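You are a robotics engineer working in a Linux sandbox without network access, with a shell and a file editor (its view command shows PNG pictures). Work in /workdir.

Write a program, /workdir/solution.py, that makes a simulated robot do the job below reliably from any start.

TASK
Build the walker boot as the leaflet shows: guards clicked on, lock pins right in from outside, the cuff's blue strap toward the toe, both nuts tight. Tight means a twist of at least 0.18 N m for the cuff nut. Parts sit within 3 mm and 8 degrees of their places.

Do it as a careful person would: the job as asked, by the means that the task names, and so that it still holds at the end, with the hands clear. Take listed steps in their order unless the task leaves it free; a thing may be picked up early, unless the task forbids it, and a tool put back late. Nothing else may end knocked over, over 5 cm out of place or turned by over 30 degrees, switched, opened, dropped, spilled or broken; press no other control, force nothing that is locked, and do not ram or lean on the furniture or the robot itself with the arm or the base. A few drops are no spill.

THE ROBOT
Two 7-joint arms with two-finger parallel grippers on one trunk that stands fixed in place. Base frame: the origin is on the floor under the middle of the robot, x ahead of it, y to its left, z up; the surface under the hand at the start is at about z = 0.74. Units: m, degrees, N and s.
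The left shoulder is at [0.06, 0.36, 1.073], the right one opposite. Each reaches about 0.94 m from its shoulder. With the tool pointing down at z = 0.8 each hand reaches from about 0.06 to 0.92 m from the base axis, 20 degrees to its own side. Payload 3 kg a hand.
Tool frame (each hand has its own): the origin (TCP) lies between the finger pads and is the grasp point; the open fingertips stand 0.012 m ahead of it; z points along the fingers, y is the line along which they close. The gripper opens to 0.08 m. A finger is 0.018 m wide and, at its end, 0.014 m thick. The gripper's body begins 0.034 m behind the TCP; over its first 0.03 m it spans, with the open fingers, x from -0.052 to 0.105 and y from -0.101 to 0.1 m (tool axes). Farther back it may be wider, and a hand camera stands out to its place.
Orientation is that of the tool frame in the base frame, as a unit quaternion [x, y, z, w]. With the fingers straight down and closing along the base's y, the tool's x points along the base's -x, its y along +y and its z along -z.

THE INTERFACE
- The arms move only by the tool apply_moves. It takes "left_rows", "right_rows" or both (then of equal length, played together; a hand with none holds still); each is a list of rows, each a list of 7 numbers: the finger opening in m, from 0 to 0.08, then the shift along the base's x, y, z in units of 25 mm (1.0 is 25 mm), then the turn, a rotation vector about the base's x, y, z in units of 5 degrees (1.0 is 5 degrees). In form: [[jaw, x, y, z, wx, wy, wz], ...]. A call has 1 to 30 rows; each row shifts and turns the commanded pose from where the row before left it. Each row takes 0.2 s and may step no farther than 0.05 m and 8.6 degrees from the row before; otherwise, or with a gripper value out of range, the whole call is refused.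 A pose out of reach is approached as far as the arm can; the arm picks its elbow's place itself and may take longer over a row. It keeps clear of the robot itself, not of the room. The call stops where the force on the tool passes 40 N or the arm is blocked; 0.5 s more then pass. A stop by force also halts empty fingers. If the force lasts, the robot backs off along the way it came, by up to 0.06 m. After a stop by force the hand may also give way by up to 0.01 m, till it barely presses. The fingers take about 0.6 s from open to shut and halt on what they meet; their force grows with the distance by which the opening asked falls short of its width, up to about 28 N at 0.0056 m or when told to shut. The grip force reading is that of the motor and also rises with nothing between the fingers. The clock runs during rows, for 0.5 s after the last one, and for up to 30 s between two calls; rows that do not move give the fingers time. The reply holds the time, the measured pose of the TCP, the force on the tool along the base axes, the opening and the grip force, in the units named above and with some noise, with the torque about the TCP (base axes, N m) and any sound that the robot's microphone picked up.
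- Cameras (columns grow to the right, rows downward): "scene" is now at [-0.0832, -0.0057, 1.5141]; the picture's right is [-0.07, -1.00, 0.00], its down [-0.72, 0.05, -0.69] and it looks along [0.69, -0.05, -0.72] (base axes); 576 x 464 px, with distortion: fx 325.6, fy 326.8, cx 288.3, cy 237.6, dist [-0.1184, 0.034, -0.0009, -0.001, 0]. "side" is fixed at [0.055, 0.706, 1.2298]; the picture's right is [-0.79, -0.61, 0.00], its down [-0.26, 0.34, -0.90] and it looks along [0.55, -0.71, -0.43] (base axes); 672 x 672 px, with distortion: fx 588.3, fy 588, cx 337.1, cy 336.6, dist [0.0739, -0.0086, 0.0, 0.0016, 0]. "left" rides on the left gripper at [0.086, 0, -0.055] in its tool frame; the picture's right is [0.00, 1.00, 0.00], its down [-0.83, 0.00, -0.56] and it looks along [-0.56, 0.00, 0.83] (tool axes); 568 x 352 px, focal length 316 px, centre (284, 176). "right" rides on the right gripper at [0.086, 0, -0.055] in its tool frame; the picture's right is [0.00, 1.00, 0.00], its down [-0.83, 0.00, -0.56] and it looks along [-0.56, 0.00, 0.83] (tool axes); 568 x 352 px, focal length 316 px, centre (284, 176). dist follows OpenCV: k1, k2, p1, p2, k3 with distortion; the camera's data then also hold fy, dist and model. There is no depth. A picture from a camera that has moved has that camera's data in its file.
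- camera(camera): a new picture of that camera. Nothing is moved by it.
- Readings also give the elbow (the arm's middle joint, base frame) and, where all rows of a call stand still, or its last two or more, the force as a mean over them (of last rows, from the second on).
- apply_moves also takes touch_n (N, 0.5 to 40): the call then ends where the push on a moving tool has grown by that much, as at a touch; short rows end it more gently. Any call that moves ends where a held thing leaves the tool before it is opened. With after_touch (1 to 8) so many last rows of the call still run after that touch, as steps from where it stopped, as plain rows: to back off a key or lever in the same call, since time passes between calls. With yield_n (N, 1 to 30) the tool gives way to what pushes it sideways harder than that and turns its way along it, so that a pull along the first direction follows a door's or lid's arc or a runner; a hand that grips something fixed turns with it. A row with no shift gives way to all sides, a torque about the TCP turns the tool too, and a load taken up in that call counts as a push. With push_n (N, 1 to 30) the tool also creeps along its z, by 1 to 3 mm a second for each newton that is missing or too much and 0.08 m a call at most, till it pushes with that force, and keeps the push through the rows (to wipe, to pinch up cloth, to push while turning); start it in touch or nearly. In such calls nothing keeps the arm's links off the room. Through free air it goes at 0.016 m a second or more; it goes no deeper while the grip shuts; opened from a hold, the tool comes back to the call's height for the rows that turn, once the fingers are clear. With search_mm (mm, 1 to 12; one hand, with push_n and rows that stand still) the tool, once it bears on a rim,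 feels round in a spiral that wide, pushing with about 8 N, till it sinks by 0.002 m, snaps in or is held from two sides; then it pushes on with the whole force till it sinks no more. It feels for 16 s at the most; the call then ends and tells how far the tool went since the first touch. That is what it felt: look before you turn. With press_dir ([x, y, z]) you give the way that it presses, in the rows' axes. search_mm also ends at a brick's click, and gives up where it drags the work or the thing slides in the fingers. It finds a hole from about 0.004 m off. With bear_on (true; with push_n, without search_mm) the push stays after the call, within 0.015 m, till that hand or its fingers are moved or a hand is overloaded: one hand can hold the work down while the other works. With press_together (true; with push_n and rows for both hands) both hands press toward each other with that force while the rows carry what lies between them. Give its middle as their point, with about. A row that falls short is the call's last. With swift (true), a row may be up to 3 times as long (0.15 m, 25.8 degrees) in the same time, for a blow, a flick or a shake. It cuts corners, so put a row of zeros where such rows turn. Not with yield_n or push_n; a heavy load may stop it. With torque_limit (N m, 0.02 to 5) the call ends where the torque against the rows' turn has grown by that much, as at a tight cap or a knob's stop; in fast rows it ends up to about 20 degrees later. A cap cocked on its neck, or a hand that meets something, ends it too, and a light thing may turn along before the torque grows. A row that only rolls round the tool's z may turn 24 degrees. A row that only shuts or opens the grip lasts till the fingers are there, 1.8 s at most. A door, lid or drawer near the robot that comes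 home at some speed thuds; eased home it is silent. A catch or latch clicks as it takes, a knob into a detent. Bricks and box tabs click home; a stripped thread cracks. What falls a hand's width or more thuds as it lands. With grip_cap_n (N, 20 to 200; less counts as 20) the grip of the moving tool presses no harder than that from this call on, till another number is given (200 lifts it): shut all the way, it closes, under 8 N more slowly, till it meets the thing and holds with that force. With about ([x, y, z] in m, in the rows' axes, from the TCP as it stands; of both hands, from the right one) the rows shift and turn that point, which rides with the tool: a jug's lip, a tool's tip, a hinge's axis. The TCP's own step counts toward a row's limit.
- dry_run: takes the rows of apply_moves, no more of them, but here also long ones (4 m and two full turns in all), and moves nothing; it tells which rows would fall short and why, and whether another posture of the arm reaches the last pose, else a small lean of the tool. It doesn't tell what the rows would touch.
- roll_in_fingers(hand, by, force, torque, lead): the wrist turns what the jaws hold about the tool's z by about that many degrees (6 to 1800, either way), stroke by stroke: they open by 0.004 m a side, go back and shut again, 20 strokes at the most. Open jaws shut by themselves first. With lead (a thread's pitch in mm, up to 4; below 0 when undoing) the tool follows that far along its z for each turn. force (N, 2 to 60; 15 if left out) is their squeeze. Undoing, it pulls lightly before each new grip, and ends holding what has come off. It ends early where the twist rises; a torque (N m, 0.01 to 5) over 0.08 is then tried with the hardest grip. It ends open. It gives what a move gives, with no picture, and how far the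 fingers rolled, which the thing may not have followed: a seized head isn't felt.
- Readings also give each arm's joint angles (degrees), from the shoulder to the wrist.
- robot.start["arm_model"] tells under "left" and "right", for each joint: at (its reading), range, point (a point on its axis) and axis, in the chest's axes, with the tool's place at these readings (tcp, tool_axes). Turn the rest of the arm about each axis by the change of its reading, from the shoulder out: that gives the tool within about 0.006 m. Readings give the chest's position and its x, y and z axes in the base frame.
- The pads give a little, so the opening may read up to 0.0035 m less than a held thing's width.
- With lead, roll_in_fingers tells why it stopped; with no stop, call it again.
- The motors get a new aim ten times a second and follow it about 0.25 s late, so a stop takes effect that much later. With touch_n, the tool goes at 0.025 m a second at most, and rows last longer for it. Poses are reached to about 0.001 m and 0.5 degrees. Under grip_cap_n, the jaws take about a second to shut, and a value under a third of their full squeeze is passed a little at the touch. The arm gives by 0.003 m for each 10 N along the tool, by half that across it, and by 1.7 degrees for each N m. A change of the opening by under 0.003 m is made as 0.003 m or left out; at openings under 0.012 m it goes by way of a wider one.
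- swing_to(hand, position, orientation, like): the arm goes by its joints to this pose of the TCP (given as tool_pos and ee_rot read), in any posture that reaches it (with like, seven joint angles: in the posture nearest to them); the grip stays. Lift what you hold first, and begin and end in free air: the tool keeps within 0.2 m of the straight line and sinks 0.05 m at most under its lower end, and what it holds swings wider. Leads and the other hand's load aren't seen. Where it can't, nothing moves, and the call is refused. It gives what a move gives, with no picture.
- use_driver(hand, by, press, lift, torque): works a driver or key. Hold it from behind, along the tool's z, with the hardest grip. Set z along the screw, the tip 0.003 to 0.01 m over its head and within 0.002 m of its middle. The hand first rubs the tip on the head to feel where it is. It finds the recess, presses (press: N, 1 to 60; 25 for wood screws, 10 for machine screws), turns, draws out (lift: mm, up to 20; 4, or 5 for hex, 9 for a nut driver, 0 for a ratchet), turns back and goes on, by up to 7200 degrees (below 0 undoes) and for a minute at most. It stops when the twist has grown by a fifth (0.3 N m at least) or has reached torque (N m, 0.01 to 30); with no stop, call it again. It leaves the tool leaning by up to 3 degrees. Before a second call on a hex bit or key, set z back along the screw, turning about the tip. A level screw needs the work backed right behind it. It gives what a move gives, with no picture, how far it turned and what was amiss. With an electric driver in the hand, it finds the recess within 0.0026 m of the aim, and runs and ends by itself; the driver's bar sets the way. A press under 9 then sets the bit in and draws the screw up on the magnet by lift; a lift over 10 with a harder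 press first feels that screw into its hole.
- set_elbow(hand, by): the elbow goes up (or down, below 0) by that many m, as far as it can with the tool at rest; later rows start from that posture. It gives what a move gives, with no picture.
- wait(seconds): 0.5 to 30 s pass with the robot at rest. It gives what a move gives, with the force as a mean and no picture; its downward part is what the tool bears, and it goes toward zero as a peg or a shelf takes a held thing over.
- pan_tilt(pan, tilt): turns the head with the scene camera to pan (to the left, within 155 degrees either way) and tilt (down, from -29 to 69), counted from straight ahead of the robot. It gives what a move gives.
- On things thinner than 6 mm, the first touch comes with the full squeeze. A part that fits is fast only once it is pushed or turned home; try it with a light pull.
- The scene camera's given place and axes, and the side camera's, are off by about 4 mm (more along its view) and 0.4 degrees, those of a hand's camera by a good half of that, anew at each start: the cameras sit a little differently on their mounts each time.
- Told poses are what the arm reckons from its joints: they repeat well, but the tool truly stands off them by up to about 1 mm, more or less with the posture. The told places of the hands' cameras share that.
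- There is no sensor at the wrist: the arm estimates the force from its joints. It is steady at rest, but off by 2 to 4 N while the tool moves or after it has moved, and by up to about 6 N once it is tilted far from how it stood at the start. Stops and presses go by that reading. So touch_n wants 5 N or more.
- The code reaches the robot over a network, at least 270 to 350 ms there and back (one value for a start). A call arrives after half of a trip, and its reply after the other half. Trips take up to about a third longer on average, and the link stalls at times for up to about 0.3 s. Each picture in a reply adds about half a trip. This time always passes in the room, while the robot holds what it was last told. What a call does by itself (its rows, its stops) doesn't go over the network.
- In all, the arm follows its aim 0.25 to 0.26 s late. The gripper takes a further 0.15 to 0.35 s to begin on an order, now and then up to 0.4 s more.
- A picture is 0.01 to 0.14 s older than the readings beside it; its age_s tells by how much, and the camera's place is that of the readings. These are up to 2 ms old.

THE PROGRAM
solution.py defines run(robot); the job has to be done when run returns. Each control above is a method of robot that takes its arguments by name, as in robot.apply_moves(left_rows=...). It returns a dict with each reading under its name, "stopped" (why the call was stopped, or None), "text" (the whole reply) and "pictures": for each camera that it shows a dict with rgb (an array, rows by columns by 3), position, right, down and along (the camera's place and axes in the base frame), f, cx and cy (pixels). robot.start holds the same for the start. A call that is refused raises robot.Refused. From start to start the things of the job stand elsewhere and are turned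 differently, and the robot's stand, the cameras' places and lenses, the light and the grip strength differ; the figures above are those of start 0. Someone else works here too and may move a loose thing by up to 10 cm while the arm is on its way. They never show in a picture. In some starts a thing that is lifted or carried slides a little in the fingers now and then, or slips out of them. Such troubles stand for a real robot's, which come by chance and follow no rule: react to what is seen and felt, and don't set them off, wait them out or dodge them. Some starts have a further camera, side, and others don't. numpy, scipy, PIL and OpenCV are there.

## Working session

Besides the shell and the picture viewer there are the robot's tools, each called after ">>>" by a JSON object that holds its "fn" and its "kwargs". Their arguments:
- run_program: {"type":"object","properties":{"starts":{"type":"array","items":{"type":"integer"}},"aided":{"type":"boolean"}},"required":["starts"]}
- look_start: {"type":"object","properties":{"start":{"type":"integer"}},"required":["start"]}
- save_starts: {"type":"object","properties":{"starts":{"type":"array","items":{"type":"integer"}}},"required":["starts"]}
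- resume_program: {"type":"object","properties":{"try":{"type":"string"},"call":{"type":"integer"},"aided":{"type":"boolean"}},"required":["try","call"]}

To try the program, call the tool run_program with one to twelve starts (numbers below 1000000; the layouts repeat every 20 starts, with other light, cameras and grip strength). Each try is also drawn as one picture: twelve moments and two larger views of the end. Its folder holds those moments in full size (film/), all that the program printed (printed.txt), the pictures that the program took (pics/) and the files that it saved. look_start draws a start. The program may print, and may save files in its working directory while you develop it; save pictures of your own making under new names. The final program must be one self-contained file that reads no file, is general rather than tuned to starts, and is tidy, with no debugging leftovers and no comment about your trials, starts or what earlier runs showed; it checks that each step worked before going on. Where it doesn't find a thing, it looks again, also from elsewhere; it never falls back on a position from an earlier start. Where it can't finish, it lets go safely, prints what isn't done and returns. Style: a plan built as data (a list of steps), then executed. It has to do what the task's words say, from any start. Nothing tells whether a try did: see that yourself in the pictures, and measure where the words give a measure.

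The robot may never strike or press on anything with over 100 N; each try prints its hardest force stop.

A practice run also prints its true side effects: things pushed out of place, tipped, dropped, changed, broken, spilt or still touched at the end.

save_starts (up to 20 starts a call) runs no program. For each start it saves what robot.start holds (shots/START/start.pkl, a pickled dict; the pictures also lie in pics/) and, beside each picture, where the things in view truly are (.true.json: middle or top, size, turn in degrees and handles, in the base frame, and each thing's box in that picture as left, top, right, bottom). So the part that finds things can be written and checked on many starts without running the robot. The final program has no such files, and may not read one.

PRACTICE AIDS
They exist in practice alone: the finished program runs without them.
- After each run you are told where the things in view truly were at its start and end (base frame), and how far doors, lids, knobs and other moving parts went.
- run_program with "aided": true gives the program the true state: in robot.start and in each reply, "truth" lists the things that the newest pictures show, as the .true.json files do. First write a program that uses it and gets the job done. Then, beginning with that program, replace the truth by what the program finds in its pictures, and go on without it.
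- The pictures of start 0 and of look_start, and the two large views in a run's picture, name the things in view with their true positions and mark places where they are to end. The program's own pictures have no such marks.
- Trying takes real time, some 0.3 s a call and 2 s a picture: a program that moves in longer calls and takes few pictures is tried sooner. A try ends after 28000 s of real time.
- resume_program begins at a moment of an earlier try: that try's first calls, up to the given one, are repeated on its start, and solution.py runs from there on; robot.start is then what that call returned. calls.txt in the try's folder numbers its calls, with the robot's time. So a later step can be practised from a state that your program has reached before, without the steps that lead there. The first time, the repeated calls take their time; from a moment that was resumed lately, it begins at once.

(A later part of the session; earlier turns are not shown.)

```bash
cd /workdir && cat src/a_base.py src/c_models.py src/e_arm.py src/f_hand.py
```

```text
"""Builds the walker boot with two arms.

Lengths are in mm and angles in degrees, except in the calls to the robot.
A pose is a 4 x 4 matrix. The frame of a part is the one it has in the finished
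boot: x across the boot, y toward the heel, z up.
"""
from contextlib import suppress
from dataclasses import dataclass, field
from functools import cache
from itertools import islice, product

import cv2
import numpy as np
from scipy.spatial import cKDTree
from scipy.spatial.transform import Rotation

X, Y, Z = np.eye(3)


# ---------------------------------------------------------------- poses

def unit(v):
    v = np.asarray(v, float)
    return v / np.maximum(np.linalg.norm(v, axis=-1, keepdims=True), 1e-12)


def pose(rotation=None, position=(0, 0, 0)):
    T = np.eye(4)
    if rotation is not None:
        T[:3, :3] = rotation
    T[:3, 3] = position
    return T


def shift(x=0.0, y=0.0, z=0.0):
    return pose(None, (x, y, z))


def turn(axis, angle):
    return pose(Rotation.from_rotvec(unit(axis) * angle, degrees=True).as_matrix())


def frame(position, y_axis, z_axis):
    """The pose at `position` with the given z, and y as near the given one as can be."""
    z = unit(z_axis)
    x = unit(np.cross(y_axis, z))
    return pose(np.column_stack([x, np.cross(z, x), z]), position)


def inv(T):
    return pose(T[:3, :3].T, -T[:3, :3].T @ T[:3, 3])


def apply(T, points):
    return np.asarray(points, float) @ T[:3, :3].T + T[:3, 3]


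def twist(v):
    """The pose of a shift v[:3] and a rotation vector v[3:]."""
    return pose(Rotation.from_rotvec(v[3:], degrees=True).as_matrix(), v[:3])


def untwist(T):
    return np.r_[T[:3, 3], Rotation.from_matrix(T[:3, :3]).as_rotvec(degrees=True)]


def gap(A, B):
    """Distance and angle between two poses."""
    v = untwist(inv(A) @ B)
    return float(np.linalg.norm(v[:3])), float(np.linalg.norm(v[3:]))


def angle_between(a, b):
    return float(np.degrees(np.arccos(np.clip(unit(a) @ unit(b), -1, 1))))


def heading(v):
    return float(np.degrees(np.arctan2(v[1], v[0])))


def wrap(angle):
    return (angle + 180) % 360 - 180


def raised(T, height):
    return shift(z=height) @ T


def backed(tool, distance):
    return tool @ shift(z=-distance)


def line(A, B, step, turn_step):
    """Poses that lead straight from A to B, without A."""
    distance, angle = gap(A, B)
    n = max(1, int(np.ceil(distance / step)), int(np.ceil(angle / turn_step)))
    change = untwist(inv(A) @ B)
    return [A @ twist(change * (k + 1) / n) for k in range(n)]


class Trouble(Exception):
    """Something did not go as planned; the step is tried again."""


class Hopeless(Exception):
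    """The job can't be finished."""


# ---------------------------------------------------------------- the parts' shapes

TABLE = 740.0  # height of the table's top
BOARD = 8.0  # thickness of the two boards
BED = 28.0  # height of the sole's top
HEEL_Y, TOE_Y = 90.0, -82.0  # centres of the sole's two round ends
TOWER_X, TOWER_Y, TOWER_TOP, TOWER_WIDTH = 56.0, 78.0, 66.0, 21.4
PEGS = ((31, 124.2), (38.7, -117.3))  # one of each pair, at the heel and at the toe
PIN_Z, PIN_HEAD = 50.0, 14.8
BAR_LENGTH, STUD_TIP = 160.0, 178.0
SIDES = (-1, 1)


def sole_shape():
    def outline(heel, toe):
        a = np.degrees(np.arcsin((toe - heel) / (HEEL_Y - TOE_Y)))
        return np.vstack([arc(0, HEEL_Y, heel, a, 180 - a, 16), arc(0, TOE_Y, toe, 180 - a, 360 + a, 16)])

    prisms = [Prism(outline(51.8, 58.0), 6, 27.1, "dark", rims="high"), mark(outline(39.0, 45.1), 28.3)]
    prisms += [Prism(rectangle(0, y, 18, 30, 4, 3), 27.1, 30.6, "grey", rims="high") for y in (94, -49)]
    for s in SIDES:
        x = s * TOWER_X
        prisms += [Prism(rectangle(x, TOWER_Y, TOWER_WIDTH, 47.5), 18.6, TOWER_TOP, "dark"),
                   mark(rectangle(x, TOWER_Y, 8.6, 32.5), TOWER_TOP)]
        prisms += [mark(circle(TOWER_Y, PIN_Z, 3.2, 12), x + f * TOWER_WIDTH / 2, f, ALONG_X) for f in SIDES]
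        prisms += [Prism(circle(s * px, py, 2.5, 10), 27.1, 35.5, "grey", rims="high") for px, py in PEGS]
    return Shape(prisms)


def wedge_shape(colour, ramp, lip, keyed):
    body = np.vstack([arc(0, 4.1, 28.05, 0, 180, 16), [[-28.05, ramp], [28.05, ramp]]])
    slope = np.array([[lip, 0], [ramp, 0], [ramp, 10.3], [lip, 1.1]])
    prisms = [Prism(body, 0, 10.3, colour), Prism(slope, -28.05, 28.05, colour, ALONG_X)]
    if keyed:
        prisms.append(Prism(rectangle(0, 0, 17.6, 29.4, 4, 3), 10.3, 13.2, colour, rims="high"))
    return Shape(prisms)


def cushion_shape(width=56.2):
    return Shape([Prism(rectangle(0, 0, 56.2, 92, 20.4, 6) * [width / 56.2, 1], 0, 10, "grey")])


def guard_shape(outer, cut, height, toward):
    inner = outer - 12.1
    a, b = np.degrees(np.arcsin([cut / outer, cut / inner]))
    band = np.vstack([arc(0, 0, outer, a, 180 - a, 14), arc(0, 0, inner, 180 - b, b, 14)])
    return Shape([Prism(toward * band, 0, height, "grey")])


def upright_shape():
    prisms = [Prism(rectangle(0, 0, 7.8, 31.8), 1.2, BAR_LENGTH, "grey"),
              Prism(circle(0, 0, 2.95, 10), BAR_LENGTH, STUD_TIP - 1.2, "grey", rims="high"),
              Prism(circle(0, 72, 22.9, 32), -6, 6, "grey", ALONG_X)]
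    for f in SIDES:
        prisms += [mark(circle(0, 72, 18.1, 32), 8 * f, f, ALONG_X), mark(circle(0, 72, 4.4, 12), 8 * f, f, ALONG_X),
                   mark(circle(0, 22, 3.5, 12), 3.9 * f, f, ALONG_X)]
    return Shape(prisms)


def pin_shape():
    return Shape([Prism(arc(0, 0, 9.5, 22.5, 337.5, 7), 1.5 - PIN_HEAD, -1.5, "red", ALONG_X),
                  Prism(arc(0, 0, 7.9, 22.5, 337.5, 7), -PIN_HEAD, 0, "red", ALONG_X),
                  Prism(circle(0, 0, 2.9, 10), 0, 20.7, "grey", ALONG_X, "none"),
                  Prism(circle(0, 0, 1.5, 10), 20.7, 23.1, "grey", ALONG_X, "high")], 1.5)


def nut_shape():
    return Shape([Prism(circle(0, 0, 12.5), 7, 18.8, "red"), mark(circle(0, 0, 3.4, 12), 18.8),
                  Prism(circle(0, 0, 6.7, 12), 0, 7, "grey", rims="low"), mark(circle(0, 0, 3.2, 12), 0, -1)], 1.5)


def cuff_shape():
    def ring(outer, inner, start, end):
        return np.vstack([arc(0, 0, outer, start, end, 22), arc(0, 0, inner, end, start, 22)])

    prisms = [Prism(ring(49.9, 44, -18.8, 198.8), 0, 39.8, "dark"), Prism(ring(49.9, 44, 198.8, 341.2), 0, 31.7, "blue"),
              Prism(ring(44, 42, -14, 194), 2.2, 37.7, "grey")]
    for s in SIDES:
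        hole = circle(s * TOWER_X, 0, 4, 12)
        prisms += [Prism(rectangle(s * 56.5, 0, 24.8, 27.8, 3.8, 3), 40, 44.8, "dark"),
                   mark(hole, 44.8), mark(hole, 40, -1)]
    return Shape(prisms)


def board_shape():
    return Shape([Prism(rectangle(0, 0, 268, 270), 0, BOARD, "wood", rims="high")], 5)


def leaflet_shape():
    lean = shift(z=2.6) @ turn(X, 62)
    panels = [(x, y, 101.5) for x in (-152.3, -50.8, 50.8, 152.3) for y in (140, 228)]
    panels += [(-152.3, 52, 101.5), (-27, 52, 149), (125.2, 52, 155.5)]
    drawings = [(-150, 222, 60, 24), (-24, 45, 36, 36), (100, 50, 60, 34), (52, 205, 50, 24), (150, 205, 50, 24)]
    return Shape([Prism(rectangle(0, 148.5, 420, 297), -3, 0, "paper", lean, "high")]
                 + [mark(rectangle(x, y, width, 88), 0, 1, lean) for x, y, width in panels]
                 + [Prism(rectangle(*box), 0, 0.6, "ink", lean, "none") for box in drawings], 6)


# ---------------------------------------------------------------- the arms' joints

LINK_RADIUS = 72.0


def apart(a, b):
    """The gap between two arms' bodies."""
    return (np.linalg.norm(a[0][:, None] - b[0], axis=2) - a[1][:, None] - b[1]).min()


class Arm:
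    """Kinematics of one arm; every method takes many postures at once."""
    REST = np.array([0.0, 0.0, 0.0, 120.0, 0.0, 60.0, -45.0])
    STIFF = np.array([0.2, 0.5, 1.5, 0.0, 0.3, 0.2, 0.02])

    def __init__(self, model, chest):
        self.at, self.range = np.array(model["at"]), np.array(model["range"])
        self.points = apply(chest, np.array(model["point"]) * 1000)
        self.axes = unit(np.array(model["axis"]) @ chest[:3, :3].T)
        self.tool = chest @ frame(np.array(model["tcp"]) * 1000, *model["tool_axes"][1:])

    def forward(self, q):
        """The tool's poses, and a point and the axis of each joint."""
        T = np.tile(np.eye(4), (len(q), 1, 1))
        points, axes = np.zeros((len(q), 7, 3)), np.zeros((len(q), 7, 3))
        for j, (point, axis) in enumerate(zip(self.points, self.axes)):
            points[:, j], axes[:, j] = T[:, :3, :3] @ point + T[:, :3, 3], T[:, :3, :3] @ axis
            a = np.radians(q[:, j] - self.at[j])[:, None, None]
            K = np.cross(np.eye(3), axis)
            step = np.tile(np.eye(4), (len(q), 1, 1))
            step[:, :3, :3] += np.sin(a) * K + (1 - np.cos(a)) * (K @ K)
            step[:, :3, 3] = point - step[:, :3, :3] @ point
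            T = T @ step
        return T @ self.tool, points, axes

    def body(self, q):
        """Points along the arm's links and over the hand in one posture, and how thick the arm is at each."""
        (tool,), (points,), _ = self.forward(np.array([q]))
        joints = [*points[2:], apply(tool, -110 * Z)]
        links = np.vstack([np.linspace(a, b, 8) for a, b in zip(joints, joints[1:])])
        hand = apply(tool, hand_shape(80, True).skin[::25])
        return np.vstack([links, hand]), np.repeat([LINK_RADIUS, 0], [len(links), len(hand)])

    def arc(self, start, end, count):
        """Points from start to end that keep their distance from the shoulder."""
        shoulder = self.points[1] * [1, 1, 0]
        ends = [(np.hypot(*p[:2]), np.arctan2(p[1], p[0]), p[2]) for p in (start - shoulder, end - shoulder)]
        radius, angle, z = np.linspace(*ends, count).T
        return shoulder + np.column_stack([radius * np.cos(angle), radius * np.sin(angle), z])

    def strain(self, q):
        """How awkward postures are, and the slope of that."""
        low = np.maximum(0, 1 - (q - self.range[:, 0]) / 30)
        high = np.maximum(0, 1 - (self.range[:, 1] - q) / 30)
        off = (q - self.REST) / 60
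        value = (self.STIFF * off ** 2 + 3 * (low ** 2 + high ** 2)).sum(1)
        return value, 2 * self.STIFF * off / 60 + 6 * (high - low) / 30

    def solve(self, targets, seeds=None, rounds=50):
        """Easy postures for the tool poses and their strain, which is infinite out of reach."""
        targets = np.asarray(targets)
        if seeds is None:
            tries = [self.solve(targets, self.REST + [0, 0, 0, 0, 0, 0, roll], rounds) for roll in (-90, 90)]
            better = tries[0][1] <= tries[1][1]
            return np.where(better[:, None], tries[0][0], tries[1][0]), np.minimum(tries[0][1], tries[1][1])
        q = np.array(np.broadcast_to(seeds, (len(targets), 7)))
        for k in range(rounds + 1):
            T, points, axes = self.forward(q)
            miss = np.hstack([(targets[:, :3, 3] - T[:, :3, 3]) / 300,
                              Rotation.from_matrix(targets[:, :3, :3] @ T[:, :3, :3].transpose(0, 2, 1)).as_rotvec()])
            if k == rounds:
                break
            J = np.concatenate([np.cross(axes, T[:, None, :3, 3] - points) / 300, axes], 2).transpose(0, 2, 1)
            back = J.transpose(0, 2, 1) @ np.linalg.inv(J @ J.transpose(0, 2, 1) + 0.002 * np.eye(6))
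            ease = -np.radians(150 * self.strain(q)[1])[..., None] * (k < rounds - 6)
            step = np.degrees(back @ (miss[..., None] - J @ ease) + ease)[..., 0]
            step /= np.maximum(1, np.abs(step).max(1, keepdims=True) / 20)
            q = np.clip(q + step, self.range[:, 0] + 5, self.range[:, 1] - 5)
        reached = (np.linalg.norm(miss, axis=1) < 0.004) & (q[:, 3] > 42)
        return q, np.where(reached, self.strain(q)[0], np.inf)

    def solve_pairs(self, targets, others):
        """Postures for the other poses, reached by way of the targets, and the greater strain of each pair."""
        joints, strains = self.solve(targets)
        joints, more = self.solve(others, joints, 20)
        return joints, np.maximum(strains, more)


# ---------------------------------------------------------------- the hands

DOWN = turn(Y, 180)  # fingers down, camera toward the robot
HAND_BOXES = np.array([  # opposite corners in the tool frame; the last two are the camera's rod and the camera
    [[-23, -103, -60], [23, 103, -34]], [[-32, -103, -110], [32, 103, -60]], [[-53, -17, -82], [-20, 17, -45]],
    [[-50, -50, -290], [50, 50, -107]], [[-75, -75, -152], [0, 75, -110]],
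    [[25, -8, -102], [80, 8, -62]], [[72, -17, -85], [111, 17, -48]]], float)
HAND_CORNERS = np.array([np.where(high, box[1], box[0]) for box in HAND_BOXES for high in np.ndindex(2, 2, 2)])
TIP, PAD, FINGER = 12.0, 9.0, 14.4  # a fingertip's lead on the tool's origin, half its width, and its thickness


def hand_gaps(tool, opening, cloud):
    """How far the fingers, and the rest of the hand, keep from the points and the table."""
    p = apply(inv(tool), cloud)
    p = p[(np.abs(p - [20, 0, -140]) < [140, 150, 200]).all(1)]
    outside = np.maximum(0, np.maximum(HAND_BOXES[:, 0] - p[:, None], p[:, None] - HAND_BOXES[:, 1]))
    body = min(np.sqrt((outside ** 2).sum(2).min(initial=2500)), apply(tool, HAND_CORNERS)[:, 2].min() - TABLE)
    x, y, z = np.abs(p[:, 0]), np.abs(p[:, 1]) - opening / 2, p[:, 2]
    faces = [x - np.interp(z, [-34, -6], [11, PAD]), y - np.interp(z, [-24, -6], [26, FINGER]), -y, z - TIP, -34 - z]
    tips = tool[2, 3] + tool[2, 2] * TIP - np.abs(tool[2, :2]) @ [PAD, opening / 2 + FINGER] - TABLE
    return np.max(faces, 0).min(initial=min(50, tips)), body


def crowding(tools, opening, cloud):
    """A penalty for how close a hand comes to things in these poses; infinite if it would touch."""
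    fingers, body = np.min([hand_gaps(tool, opening, cloud) for tool in tools], 0)
    return np.inf if fingers < -1 or body < 4 else max(0.0, 18 - body) / 10


@cache
def hand_shape(opening, whole):
    """The fingers, or the whole hand, as something that hides things from a camera."""
    profile = np.array([[-1, TIP + 1.5], [-1, -36], [28, -36], [28, -23], [16, -4], [16, TIP + 1.5]])
    fingers = [Prism(profile + [opening / 2, 0], -PAD - 2, PAD + 2, "", turn(Z, a) @ ALONG_X) for a in (0, 180)]
    boxes = [Prism(rectangle(*box.mean(0)[:2], *(box[1] - box[0])[:2]), *box[:, 2]) for box in HAND_BOXES]
    return Shape(fingers + (boxes if whole else []), 6)


class Hand:
    """One arm with its gripper and camera. `aim` is the pose it was last told to take."""

    def __init__(self, robot, name, side):
        self.robot, self.name, self.side = robot, name, side
        start = robot.start
        chest = frame(np.array(start["chest position"]) * 1000, *start["chest axes"][1:])
        self.arm = Arm(start["arm_model"][name], chest)
        self.read(start)
        self.aim, self.jaw = self.pose, 80.0
        self.told_mount = inv(self.pose) @ camera_pose(start["pictures"][name])
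        self.mount_error, self.white, self.other = pose(), None, None
        self.load = self.grip = self.hold = None  # the part it holds, how, and the part's pose in the tool frame
        self.way_out = None  # the shift that would take that part out of its seat

    def read(self, reply):
        rotation = Rotation.from_quat(reply[f"{self.name}_ee_rot"]).as_matrix()
        self.pose = pose(rotation, np.array(reply[f"{self.name}_tool_pos"]) * 1000)
        self.joints = np.array(reply[f"{self.name}_joint angles"])
        self.width = reply[f"{self.name}_grip_width"] * 1000
        self.reply = reply

    def call(self, control, aims, **arguments):
        """Runs one of the robot's moves, which leaves hands at `aims`; tells why it stopped early, if it did."""
        reply = getattr(self.robot, control)(**arguments)
        stop = reply["stopped"] or next((text for key, text in reply.items() if "out of reach" in key), None)
        for hand in (self, self.other):
            hand.read(reply)
        for hand, aim in aims.items():
            straight = aim is not None and gap(aim, hand.pose)[1] < 1
            hand.aim = aim if aim is not None and not stop else pose((aim if straight else hand.pose)[:3, :3], hand.pose[:3, 3])
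        logcall(self, control, aims, arguments, reply, stop)  #DBG
        for hand in (self, self.other):
            if hand.load and hand.jaw == 0 and hand.width < min(3, hand.grip.width / 3):
                part, hand.load, hand.way_out = hand.load, None, None
                part.pose, part.lost = hand.pose @ hand.hold, True
                raise Trouble(f"the {part.kind.name} slipped out of the fingers")
        return stop

    def rows(self, poses):
        rows = []
        for last, T in zip([self.aim, *poses], poses):
            spin = Rotation.from_matrix(T[:3, :3] @ last[:3, :3].T).as_rotvec(degrees=True)
            rows.append([float(v) for v in (self.jaw / 1000, *(T - last)[:3, 3] / 25, *spin / 5)])
        return {f"{self.name}_rows": rows}

    def follow(self, poses, **options):
        """Goes through the poses; tells why it stopped early, if it did."""
        for k in range(0, len(poses), 30):
            some = poses[k:k + 30]
            stop = self.call("apply_moves", {self: some[-1]}, **self.rows(some), **options)
            if stop:
                return stop
        return None

    def move(self, target, step=20.0, **options):
        return self.follow(line(self.aim, target, step, 5), **options)

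    def go(self, target, step=20.0):
        """A straight move through free air."""
        stop = self.move(target, step)
        if stop:
            raise Trouble(f"the {self.name} hand was stopped: {stop}")

    def pass_through(self, poses):
        """Goes through the poses in free air; it may cut short those at the end of its reach."""
        poses = list(poses)
        while poses:
            path = line(self.aim, poses.pop(0), 30, 6)
            while poses and len(path) < 28:
                path += line(path[-1], poses.pop(0), 30, 6)
            self.follow(path)
            if self.reply["stopped"]:
                raise Trouble(f"the {self.name} hand was stopped: {self.reply['stopped']}")

    def swing(self, target, joints):
        """Settles the arm into a posture, if the robot finds a way to."""
        with suppress(self.robot.Refused):
            self.call("swing_to", {self: target}, hand=self.name, position=list(target[:3, 3] / 1000),
                      orientation=list(Rotation.from_matrix(target[:3, :3]).as_quat()), like=[float(q) for q in joints])

    def set_jaw(self, opening):
        self.jaw = float(np.clip(opening, 0, 80))
        self.follow([self.aim] * 4)

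    def heard_click(self):
        return any(word in line for line in self.reply["text"].splitlines() if "heard" in line for word in ("snap", "click"))

    def shape(self):
        """The whole hand as a solid."""
        return hand_shape(round(self.width), True), self.pose

    def sight(self, point, distance, yaw, lean=0.0, roll=0.0):
        """The tool pose from which the camera has the point in clear view. Angles are mirrored for the right hand."""
        tool = turn(Z, self.side * yaw) @ DOWN @ turn(X, self.side * roll) @ turn(Y, lean)
        return shift(*(point - apply(tool @ self.told_mount, distance * unit([0, -0.08, 1])))) @ tool

    def look(self):
        view = View(self.robot.camera(camera=self.name)["pictures"][self.name], self.white)
        view.pose = view.told @ self.mount_error
        self.pose = view.told @ inv(self.told_mount)
        view.hands = [(hand_shape(round(self.width), False), self.pose), self.other.shape()]
        return view
```

```bash
cd /workdir && cat src/g_parts.py dev_head.py m5.py mk.sh lo.sh dry.py
```

```text
# ---------------------------------------------------------------- the parts

@dataclass(eq=False)
class Grip:
    """A way to hold a part: the tool's pose in the part's frame."""
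    pose: np.ndarray
    width: float
    cost: float = 0.0
    spare: float = 9.0  # how much wider the fingers open to come around it
    ease: float = 3.0  # and how much wider to let go of it in its seat
    short: float = 0.0  # how far short of its seat the part has to be let go


@dataclass(eq=False)
class Kind:
    name: str
    shape: Shape
    grips: list = ()
    twins: list = (pose(),)  # turns that leave it as it was
    rest: np.ndarray = field(default_factory=pose)  # how it lies on its board
    yaws: tuple = tuple(range(0, 360, 6))
    axis: np.ndarray = field(default_factory=lambda: np.zeros(3))  # about which it may turn in its seat
    give: float = 5.0  # how much narrower it may read in the fingers


@dataclass(eq=False)
class Part:
    kind: Kind
    pose: np.ndarray
    step: object = None  # the step that put it on the boot
    seat: np.ndarray = None  # and its pose there, in the sole's frame
    out: float = 0.0  # how far short of that it was last seen
    lost: bool = False  # whether it has to be looked for


def pinches(tip, closing, width, tilts=(0, -12, 12, -24, 24, -36, 36), cost=0.0, **options):
    """Grips from above, with the camera on either side, whose fingertips reach down to `tip`."""
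    grips = []
    for tilt in tilts:
        for sign in SIDES:
            tool = frame((0, 0, 0), sign * np.asarray(closing), -Z) @ turn(Y, tilt)
            tool[:3, 3] = tip - TIP * tool[:3, 2] + Z * PAD * abs(tool[2, 0])
            grips.append(Grip(tool, width, cost + abs(tilt) / 12, **options))
    return grips


def side_pinches(height, places, cost=0.0, **options):
    """Grips on the two long sides of a wedge or the cushion; the first place along it is the best."""
    return [grip for y in places for grip in pinches((0, y, height), X, 56, cost=cost + abs(y - places[0]) / 25, **options)]


def wall_pinches(inner, outer, height, middle, cost=0.0, **options):
    """Grips on a round wall, at the angle `middle` and to either side of it."""
    return [grip for aside in (0, -15, 15, -30, 30) for out in [turn(Z, middle + aside)[:3, 0]]
            for grip in pinches(out * (inner + outer) / 2 + Z * height, out, outer - inner,
                                cost=cost + abs(aside) / 20, **options)]


def bar_grips():
    """Grips across an upright that lies with its x up; they lean toward the stud, and so point down once it stands."""
    return [Grip(frame((3, 0, 116), sign * Y, turn(Y, -tilt)[:3, :3] @ -X), 31.8, abs(tilt - 40) / 20, ease=10)
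            for tilt in (0, 10, 20, 30, 40, 50) for sign in SIDES]


def pin_grips():
    grips = []
    for tilt in (0, 15, 25, 35, 45):
        for sign in SIDES:
            tool = frame((0, 0, 0), sign * Y, turn(Y, -tilt)[:3, :3] @ -Z)
            reach = np.abs(tool[:3, [0, 2]]) @ [PAD, TIP]
            tool[:3, 3] = 1 - reach[0], 0, reach[2] - 7.5
            grips.append(Grip(tool, 18.0, abs(tilt - 25) / 20, ease=6, short=8))
    return grips


HALF_TURN = [pose(), turn(Z, 180)]
SOLE = Kind("sole", sole_shape())
BOARD_KIND = Kind("board", board_shape(), yaws=tuple(range(0, 90, 3)))
LEAFLET = Kind("leaflet", leaflet_shape(), yaws=tuple(range(-130, -50, 3)))
LONG_WEDGE = Kind("long wedge", wedge_shape("blue", -36.8, -61.8, True), side_pinches(1, (-50, -30, -10, 6)))
MIDDLE_WEDGE = Kind("middle wedge", wedge_shape("green", -27.9, -47, True), side_pinches(1.5, (-8, -22, 6), short=7.5)
                    + side_pinches(6.5, (-8,), tilts=(0,), cost=4, spare=4))
SHORT_WEDGE = Kind("short wedge", wedge_shape("yellow", -23.9, -42, False), side_pinches(2.5, (-6, -18, 6)))
CUSHION = Kind("cushion", cushion_shape(), side_pinches(2, (0, -20, 20)), HALF_TURN, yaws=tuple(range(0, 180, 6)), give=12)
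HEEL_GUARD = Kind("heel guard", guard_shape(51.9, 18, 39.9, 1), wall_pinches(39.8, 51.9, 29, 90, short=4.5))
TOE_GUARD = Kind("toe guard", guard_shape(57.9, 11.8, 25.9, -1), wall_pinches(45.8, 57.9, 13, 270))
UPRIGHT = Kind("upright", upright_shape(), bar_grips(), HALF_TURN, shift(z=16) @ turn(Y, -90))
PIN = Kind("lock pin", pin_shape(), pin_grips(), [turn(X, a) for a in range(-30, 31, 10)], shift(z=9), axis=X)
CUFF = Kind("cuff", cuff_shape(), wall_pinches(42, 49.9, 24, 90, ease=8) + wall_pinches(44, 49.9, 16, 270, 0.3, ease=8))
NUT = Kind("nut", nut_shape(), [g for a in range(0, 180, 30) for g in pinches((0, 0, 6), turn(Z, a)[:3, 0], 25, (0,))],
           [turn(Z, a) for a in range(0, 360, 30)], yaws=(0,), axis=Z)
REST = Kind("upright's rest", Shape([Prism(rectangle(-10, 0, 12, 52), z - 7, z + 7, "wood") for z in (22, 137)]))
STOCK = [(LONG_WEDGE, 1, -1), (MIDDLE_WEDGE, 1, -1), (SHORT_WEDGE, 1, -1), (CUSHION, 1, -1), (HEEL_GUARD, 1, -1),
         (TOE_GUARD, 1, -1), (CUFF, 1, 1), (UPRIGHT, 2, 1), (NUT, 2, 1), (PIN, 2, 1)]


import pickle as _pk, time as _tm, re as _re, os as _os
np.set_printoptions(precision=2, suppress=True, linewidth=200)
_LOG = None
_T0 = _tm.time()
_SHOTS = []
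def log(*a):
    global _LOG
    if _LOG is None: _LOG = open('o.txt', 'w')
    print(*a, file=_LOG, flush=True)
def sounds(reply):
    t = reply.get('text', '')
    return ' | '.join(l.strip() for l in t.split('\n') if _re.search('sound|click|thud|crack|heard|micro|slid|left the', l, _re.I))
def logcall(hand, control, aims, arguments, reply, stop):
    o = {k: v for k, v in arguments.items() if 'rows' not in k and k not in ('position', 'orientation', 'like', 'hand')}
    n = [len(v) for k, v in arguments.items() if 'rows' in k]
    st = _re.sub(r'stopped in row (\d+).*as was asked.*', r'TOUCH \1', stop or '').split('; the commanded')[0]
    extra = {k: v for k, v in reply.items() if not _re.match('left_|right_|chest|text|stopped|time_s|pictures|head pan|truth|.* joints allow', k)}
    for h in aims:
        quiet = '.' if not (st or extra or sounds(reply)) else ' '
        log(f"  {quiet}{reply['time_s']:.0f} {h.name} {control[:5]} {n} {o or ''} {h.pose[:3, 3].round(1)} off {(h.pose - h.aim)[:3, 3].round(1)} F {reply.get(h.name + '_force')} w {h.width:.1f} {st} {extra or sounds(reply)}")
def show(tag, views, items, cameras=None):
    """saves pictures with the shapes' edges on them"""
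    _os.makedirs('dbg', exist_ok=True)
    for v in views:
        cam = v.pose @ cameras[v].motion() if cameras and v in cameras else v.pose
        im = cv2.resize((255 * (v.rgb[..., ::-1] / 255.) ** 0.8).astype(np.uint8), None, fx=2, fy=2, interpolation=cv2.INTER_CUBIC)
        for k, (shape, T) in enumerate(items):
            i = shape.seen_from(apply(inv(T), cam[:3, 3]))
            w = apply(T, shape.points[i]); w = w[v.shows(w, cam, [x for j, x in enumerate(items) if j != k])]
            for u in v.pixels(apply(inv(cam), w)):
                cv2.circle(im, tuple(np.round(((u + .5) * 2 - .5) * 8).astype(int)), 6, [(0, 255, 0), (255, 0, 255), (0, 200, 255), (255, 255, 0)][k % 4], -1, cv2.LINE_AA, 3)
        if v.size[0] == 568: im = cv2.rotate(im, cv2.ROTATE_180)
        n = len(_SHOTS); _SHOTS.append(tag)
        cv2.putText(im, f'{n} {tag}', (5, im.shape[0] - 8), 0, 0.8, (0, 0, 255), 2)
        cv2.imwrite(f'dbg/{n:03d}.jpg', im); log(f'   [dbg {n} {tag}]')
def dump(name, x):
    _pk.dump(x, open(name + '.pkl', 'wb'))
def fmt(T):
    return f'({T[0,3]:.1f},{T[1,3]:.1f},{T[2,3]:.1f}) yaw {heading(T[:3,0]):.1f} tilt {angle_between(T[:3,2], Z):.1f}'


class Spy:
    """counts calls and their real time"""
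    def __init__(s, robot): s._r = robot; s.start = robot.start; s.n = 0; s.t = 0; s.Refused = robot.Refused; s.truth = None; s.time = 0
    def __getattr__(s, name):
        f = getattr(s._r, name)
        def g(**k):
            t = _tm.time()
            try: r = f(**k)
            finally: s.t += _tm.time() - t; s.n += 1
            if r.get('truth'): s.truth = r['truth']
            s.time = r.get('time_s', s.time)
            return r
        return g
def _kinds(): return {v.name: v for v in globals().values() if isinstance(v, Kind)}
class _P(_pk.Pickler):
    def persistent_id(s, o):
        if isinstance(o, Kind): return o.name
        if isinstance(o, Spy): return '@robot'
        if isinstance(o, Step): return ('@step', PLAN.index(o))
        if isinstance(o, Grip): return next((('@grip', k.name, k.grips.index(o)) for k in _kinds().values() if o in k.grips), '@none')
def _save(b, path, extra):
    st = dict(b.__dict__); st['hands'] = [h.__dict__ | {'arm': h.arm.__dict__, 'reply': None, 'other': None} for h in b.hands]; st.pop('left'); st.pop('right')
    st['_extra'] = extra
    f = open(path, 'wb'); p = _P(f)
    def view(v):
        hands = [(round(2 * (sh.prisms[0].outline[0, 0] + 1)), len(sh.prisms) > 2, T) for sh, T in v.hands]
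        return dict, ((('@view', 1), *{k: x for k, x in v.__dict__.items() if k not in ('image', '_likeness', 'hands')}.items(), ('hands', hands)),)
    p.dispatch_table = {Part: lambda o: (dict, ((('@part', id(o)), *o.__dict__.items()),)), View: view}
    p.dump((st, getattr(b.robot, 'n', 0))); f.close()
def checkpoint(b, name):
    log(f'## checkpoint {name} call {b.robot.n} sim {b.robot.time:.0f} real {_tm.time() - _T0:.0f} in calls {b.robot.t:.0f}')
    _save(b, f'state_{name}.pkl', None)
def record(b, tag, *extra):
    if isinstance(b.robot, Spy):
        _os.makedirs('rec', exist_ok=True); _save(b, f'rec/{len(_SHOTS):03d}_{tag}.pkl', list(extra))
def restore(robot, path):
    class U(_pk.Unpickler):
        def persistent_load(s, n): return robot if n == '@robot' else None if n == '@none' else PLAN[n[1]] if n[0] == '@step' else _kinds()[n[1]].grips[min(n[2], len(_kinds()[n[1]].grips) - 1)] if isinstance(n, tuple) else _kinds()[n]
    st, robot.n = U(open(path, 'rb')).load(); seen = {}
    def fix(o):
        if isinstance(o, dict) and '@part' in o:
            if o['@part'] not in seen: seen[o['@part']] = Part(**{k: fix(v) for k, v in o.items() if k != '@part'})
            return seen[o['@part']]
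        if isinstance(o, dict) and '@view' in o:
            v = View.__new__(View); v.__dict__ = dict(o); v._likeness = {}; v.hands = [(hand_shape(w, whole), T) for w, whole, T in o['hands']]
            v.image = cv2.GaussianBlur(np.sqrt(v.rgb.astype(np.float32) * 128), (0, 0), 0.55)
            return v
        if isinstance(o, dict): return {k: fix(v) for k, v in o.items()}
        if isinstance(o, list): return [fix(v) for v in o]
        return o
    st = fix(st); b = Builder.__new__(Builder); b.__dict__ = {}; hands = []
    for d in st.pop('hands'):
        h = Hand.__new__(Hand); h.__dict__ = d; a = Arm.__new__(Arm); a.__dict__ = d['arm']; h.arm = a; hands.append(h)
    b.__dict__ = st; b.left, b.right = b.hands = tuple(hands); b.left.other, b.right.other = b.right, b.left
    return b



def run(robot):
    robot = Spy(robot)
    b = Builder(robot)
    k = -1
    try:
        b.survey()
        for k, step in list(enumerate(PLAN))[:LAST]:
            checkpoint(b, k)
            log('==', step.name)
            b.do(step)
        checkpoint(b, k + 1)
    except Exception as e:
        import traceback
        log(traceback.format_exc()); print('END at', k, repr(e)[:100])
        checkpoint(b, 'end')
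        return
    for h in b.hands: b.park(h)
LAST = 13
#!/bin/sh
# dev build: core + given main file
cd /workdir; sh mkcore.sh; cat core.py $1 > solution.py; python3 -c "import ast;ast.parse(open('solution.py').read())"
#!/bin/sh
# lo.sh RUN START [from-pattern] [lines]: the log without the plain moves
cat runs/0*$1_start$2/o.txt | sed -n "/${3:-== long}/,\$p" | grep -v "^  \.\|  travel \|\[dbg\|     trial\| search \|^   short\|joints allow\|^  confirm\|^  boot" | cut -c1-${W:-150} | head -${4:-60}
"""dry.py [layouts]: the plan with a perfect robot and no pictures"""
import sys,glob,re,time
exec(open('/workdir/core.py').read())
OUT=[]
def log(*a):
    t=' '.join(map(str,a))
    if VERBOSE or re.search('!!|relay|poise|WARN|choose',t): OUT.append(t.strip())
print_=print
def print(*a): pass
show=record=lambda *a,**k:None
VERBOSE='-v' in sys.argv
class R:
    class Refused(Exception): pass
class V:
    def __init__(s,h): s.pose=h.pose@h.told_mount
B=None; STAT={}
def call(self,control,aims,**k):
    self.reply={'text':'heard: snap','stopped':None}
    for h,aim in aims.items():
        if control=='swing_to': h.joints=np.array(k['like']); continue
        if control!='apply_moves': continue
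        T=h.aim; touch='touch_n' in k; cloud=B.cloud(h.load,B.near); rows=k[h.name+'_rows']; STAT['rows']+=len(rows)
        worst=[9,9,999,99]; tree=cKDTree(cloud)
        for i,r in enumerate(rows):
            T=pose(Rotation.from_rotvec(np.array(r[4:])*5,degrees=True).as_matrix()@T[:3,:3],T[:3,3]+np.array(r[1:4])*25)
            if i%3==2 or i==len(rows)-1:
                q,s=h.arm.solve([T],h.joints,14); h.joints=q[0]
                if np.isinf(s[0]) and gap(h.arm.forward(q)[0][0],T)[0]>15: log('WARN unreachable',h.name,T[:3,3].round(),q[0].round())
                if not touch: worst=np.minimum(worst,[*hand_gaps(T,min(max(h.jaw,h.width),80),cloud),apart(h.arm.body(h.joints),h.other.arm.body(h.other.joints)),tree.query(h.arm.body(h.joints)[0][:32])[0].min()-60])
        if worst[0]<-2 or worst[1]<2 or worst[2]<62 or worst[3]<5: log('WARN gaps',h.name,np.round(worst),T[:3,3].round(),sys._getframe(3).f_code.co_name,sys._getframe(4).f_code.co_name)
        h.aim=h.pose=aim
        h.width=h.jaw if h.jaw>0 else (h.want if B.picking else h.load.kind and h.grip.width if h.load else 0)
        if k.get('touch_n',0)>20:
            back=(aim-T)*0
            h.aim=h.pose=shift(*(-np.array(rows[0][1:4])*25*(len(rows)-(8 if len(aims)==1 else 2))))@aim
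Hand.call=call; Hand.look=lambda s:V(s)
Bench.confirm=lambda *a:None; Bench.measure=lambda *a:None
def inspect(s,part,views):
    part.pose=s.pose_of(part); done=getattr(part,'seen',0); part.seen=1
    return np.r_[part.step.way*(8 if part.kind is PIN and not done else 0),0,0,0]
Bench.inspect=inspect
_pick=Builder.pick
def pick(s,c):
    s.picking=True; c.hand.want=c.grip.width; s.near=c.part; _pick(s,c); s.picking=False
Builder.pick=pick
_watch=Bench.watch
def watch(s,*a):
    r=_watch(s,*a)
    if not r: log('WARN no watch',a[0].name,a[3][0][:3,3].round(),a[0].other.joints.round())
    return r
Bench.watch=watch
def one(f):
    global B
    B=b=restore(R(),f); b.picking=False; b.near=None; t=time.time(); STAT['rows']=0; OUT.clear()
    for h in b.hands: h.reply={'text':''}
    for k,step in enumerate(PLAN):
        n=len(OUT)
        try: b.do(step)
        except Hopeless as e: log('!! HOPELESS',e)
        L=OUT[n:]; ch=[l for l in L if l.startswith('choose')]
        keep=list(dict.fromkeys(l for l in L if not l.startswith('choose') and not (l.startswith('poise') and float(l.split()[3])<2.5) or VERBOSE))
        if ch and float(re.search(r'cost (\S+)',ch[-1])[1])>3 and not VERBOSE: keep.append(ch[-1])
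        OUT[n:]=[f'   {step.name}: {l}'[:150] for l in keep[:(99 if VERBOSE else 3)]]
        if not any(p.step is step for p in b.parts):
            p=next(p for p in b.parts if p.kind is step.kind and p.step is None); p.step,p.seat=step,step.seat
            for h in b.hands: h.load=None
    return f"{f} rows {STAT['rows']} t {time.time()-t:.0f}\n"+'\n'.join(OUT)
if __name__=='__main__':
    files={int(re.search(r'start(\d+)',f)[1])%20:f for f in sorted(glob.glob('/workdir/runs/0[3-9]*/state_0.pkl'))}
    want=[int(a) for a in sys.argv[1:] if a.isdigit()] or sorted(files)
    from multiprocessing import Pool
    with Pool(2) as P:
        for r in P.imap(one,[files[w] for w in want]): print_(r.replace('/workdir/runs/','').strip(),flush=True)
```

```bash
cd /workdir && cat m4.py; cat mkcore.sh; ls runs | tail -20; grep "## check" runs/031_start33/o.txt; ls runs/031_start33
```

```text
def run(robot):
    robot = Spy(robot)
    good = restore(robot, '/workdir/runs/028_start0/rec/006_pin.pkl').sole.pose
    b = restore(robot, '/workdir/runs/027_start0/state_9.pkl')
    b.sole.pose = good
    L, R = b.hands
    pin = [p for p in b.parts if p.kind is PIN][0]
    for k in range(3):
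        show('t%d' % robot.time, [b.look(L)], [])
        robot.wait(seconds=3)
    L.go(backed(L.aim, 30))
    oR = b.back_up(R, 1); oL = b.back_up(L, -1)
    show('t%d' % robot.time, b.both_views(L), [])
    for k in range(16):
        for h, o in ((L, oL), (R, oR)): h.next = shift(*-1.2 * o) @ h.aim
        r = robot.apply_moves(left_rows=L.rows([L.next]), right_rows=R.rows([R.next]))
        for h in b.hands: h.read(r); h.aim = h.next
        log(k, [(h.force, (h.pose - h.aim)[:3, 3]) for h in b.hands], sounds(r), r['stopped'])
        if abs(L.force[1]) > 30: break
    show('t%d' % robot.time, b.both_views(L), [])
    r = robot.apply_moves(left_rows=L.rows(line(L.aim, shift(*oL * 30) @ L.aim, 3, 5)), right_rows=R.rows(line(R.aim, shift(*oR * 30) @ R.aim, 3, 5)))
    L.aim, R.aim = shift(*oL * 30) @ L.aim, shift(*oR * 30) @ R.aim
    for h in b.hands: h.read(r)
    L.jaw = R.jaw = 80
    b.park(R)
    views = [b.view_from(L, apply(b.sole.pose, (-60, 78, 50)), *s) for s in ((260, -40, -10), (200, -90, -40))]
    views = [v for v in views if v]
    b.inspect(L, pin, views); b.inspect(L, pin, views)
    record(b, 'pin', views)
#!/bin/sh
cd /workdir
cat src/a_*.py dev_head.py src/[b-z]_*.py > core.py
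024_start0
025_start0
026_start0
027_start0
028_start0
029_start0
030_start21
030_start22
030_start23
030_start24
030_start25
030_start26
030_start27
030_start28
030_start29
030_start30
031_start31
031_start32
031_start33
031_start34
## checkpoint 0 call 61 sim 116 real 124 in calls 117
## checkpoint 1 call 86 sim 161 real 184 in calls 175
## checkpoint 2 call 171 sim 301 real 372 in calls 358
## checkpoint 3 call 200 sim 361 real 463 in calls 448
## checkpoint 4 call 226 sim 405 real 524 in calls 507
## checkpoint 5 call 280 sim 508 real 655 in calls 635
## checkpoint 6 call 316 sim 575 real 749 in calls 728
## checkpoint 7 call 346 sim 638 real 843 in calls 819
## checkpoint 8 call 375 sim 695 real 934 in calls 907
## checkpoint end call 405 sim 754 real 1011 in calls 979
calls.txt
dbg
film
film.png
o.txt
pics
printed.txt
rec
solution.py
state_0.pkl
state_1.pkl
state_2.pkl
state_3.pkl
state_4.pkl
state_5.pkl
state_6.pkl
state_7.pkl
state_8.pkl
state_end.pkl
```

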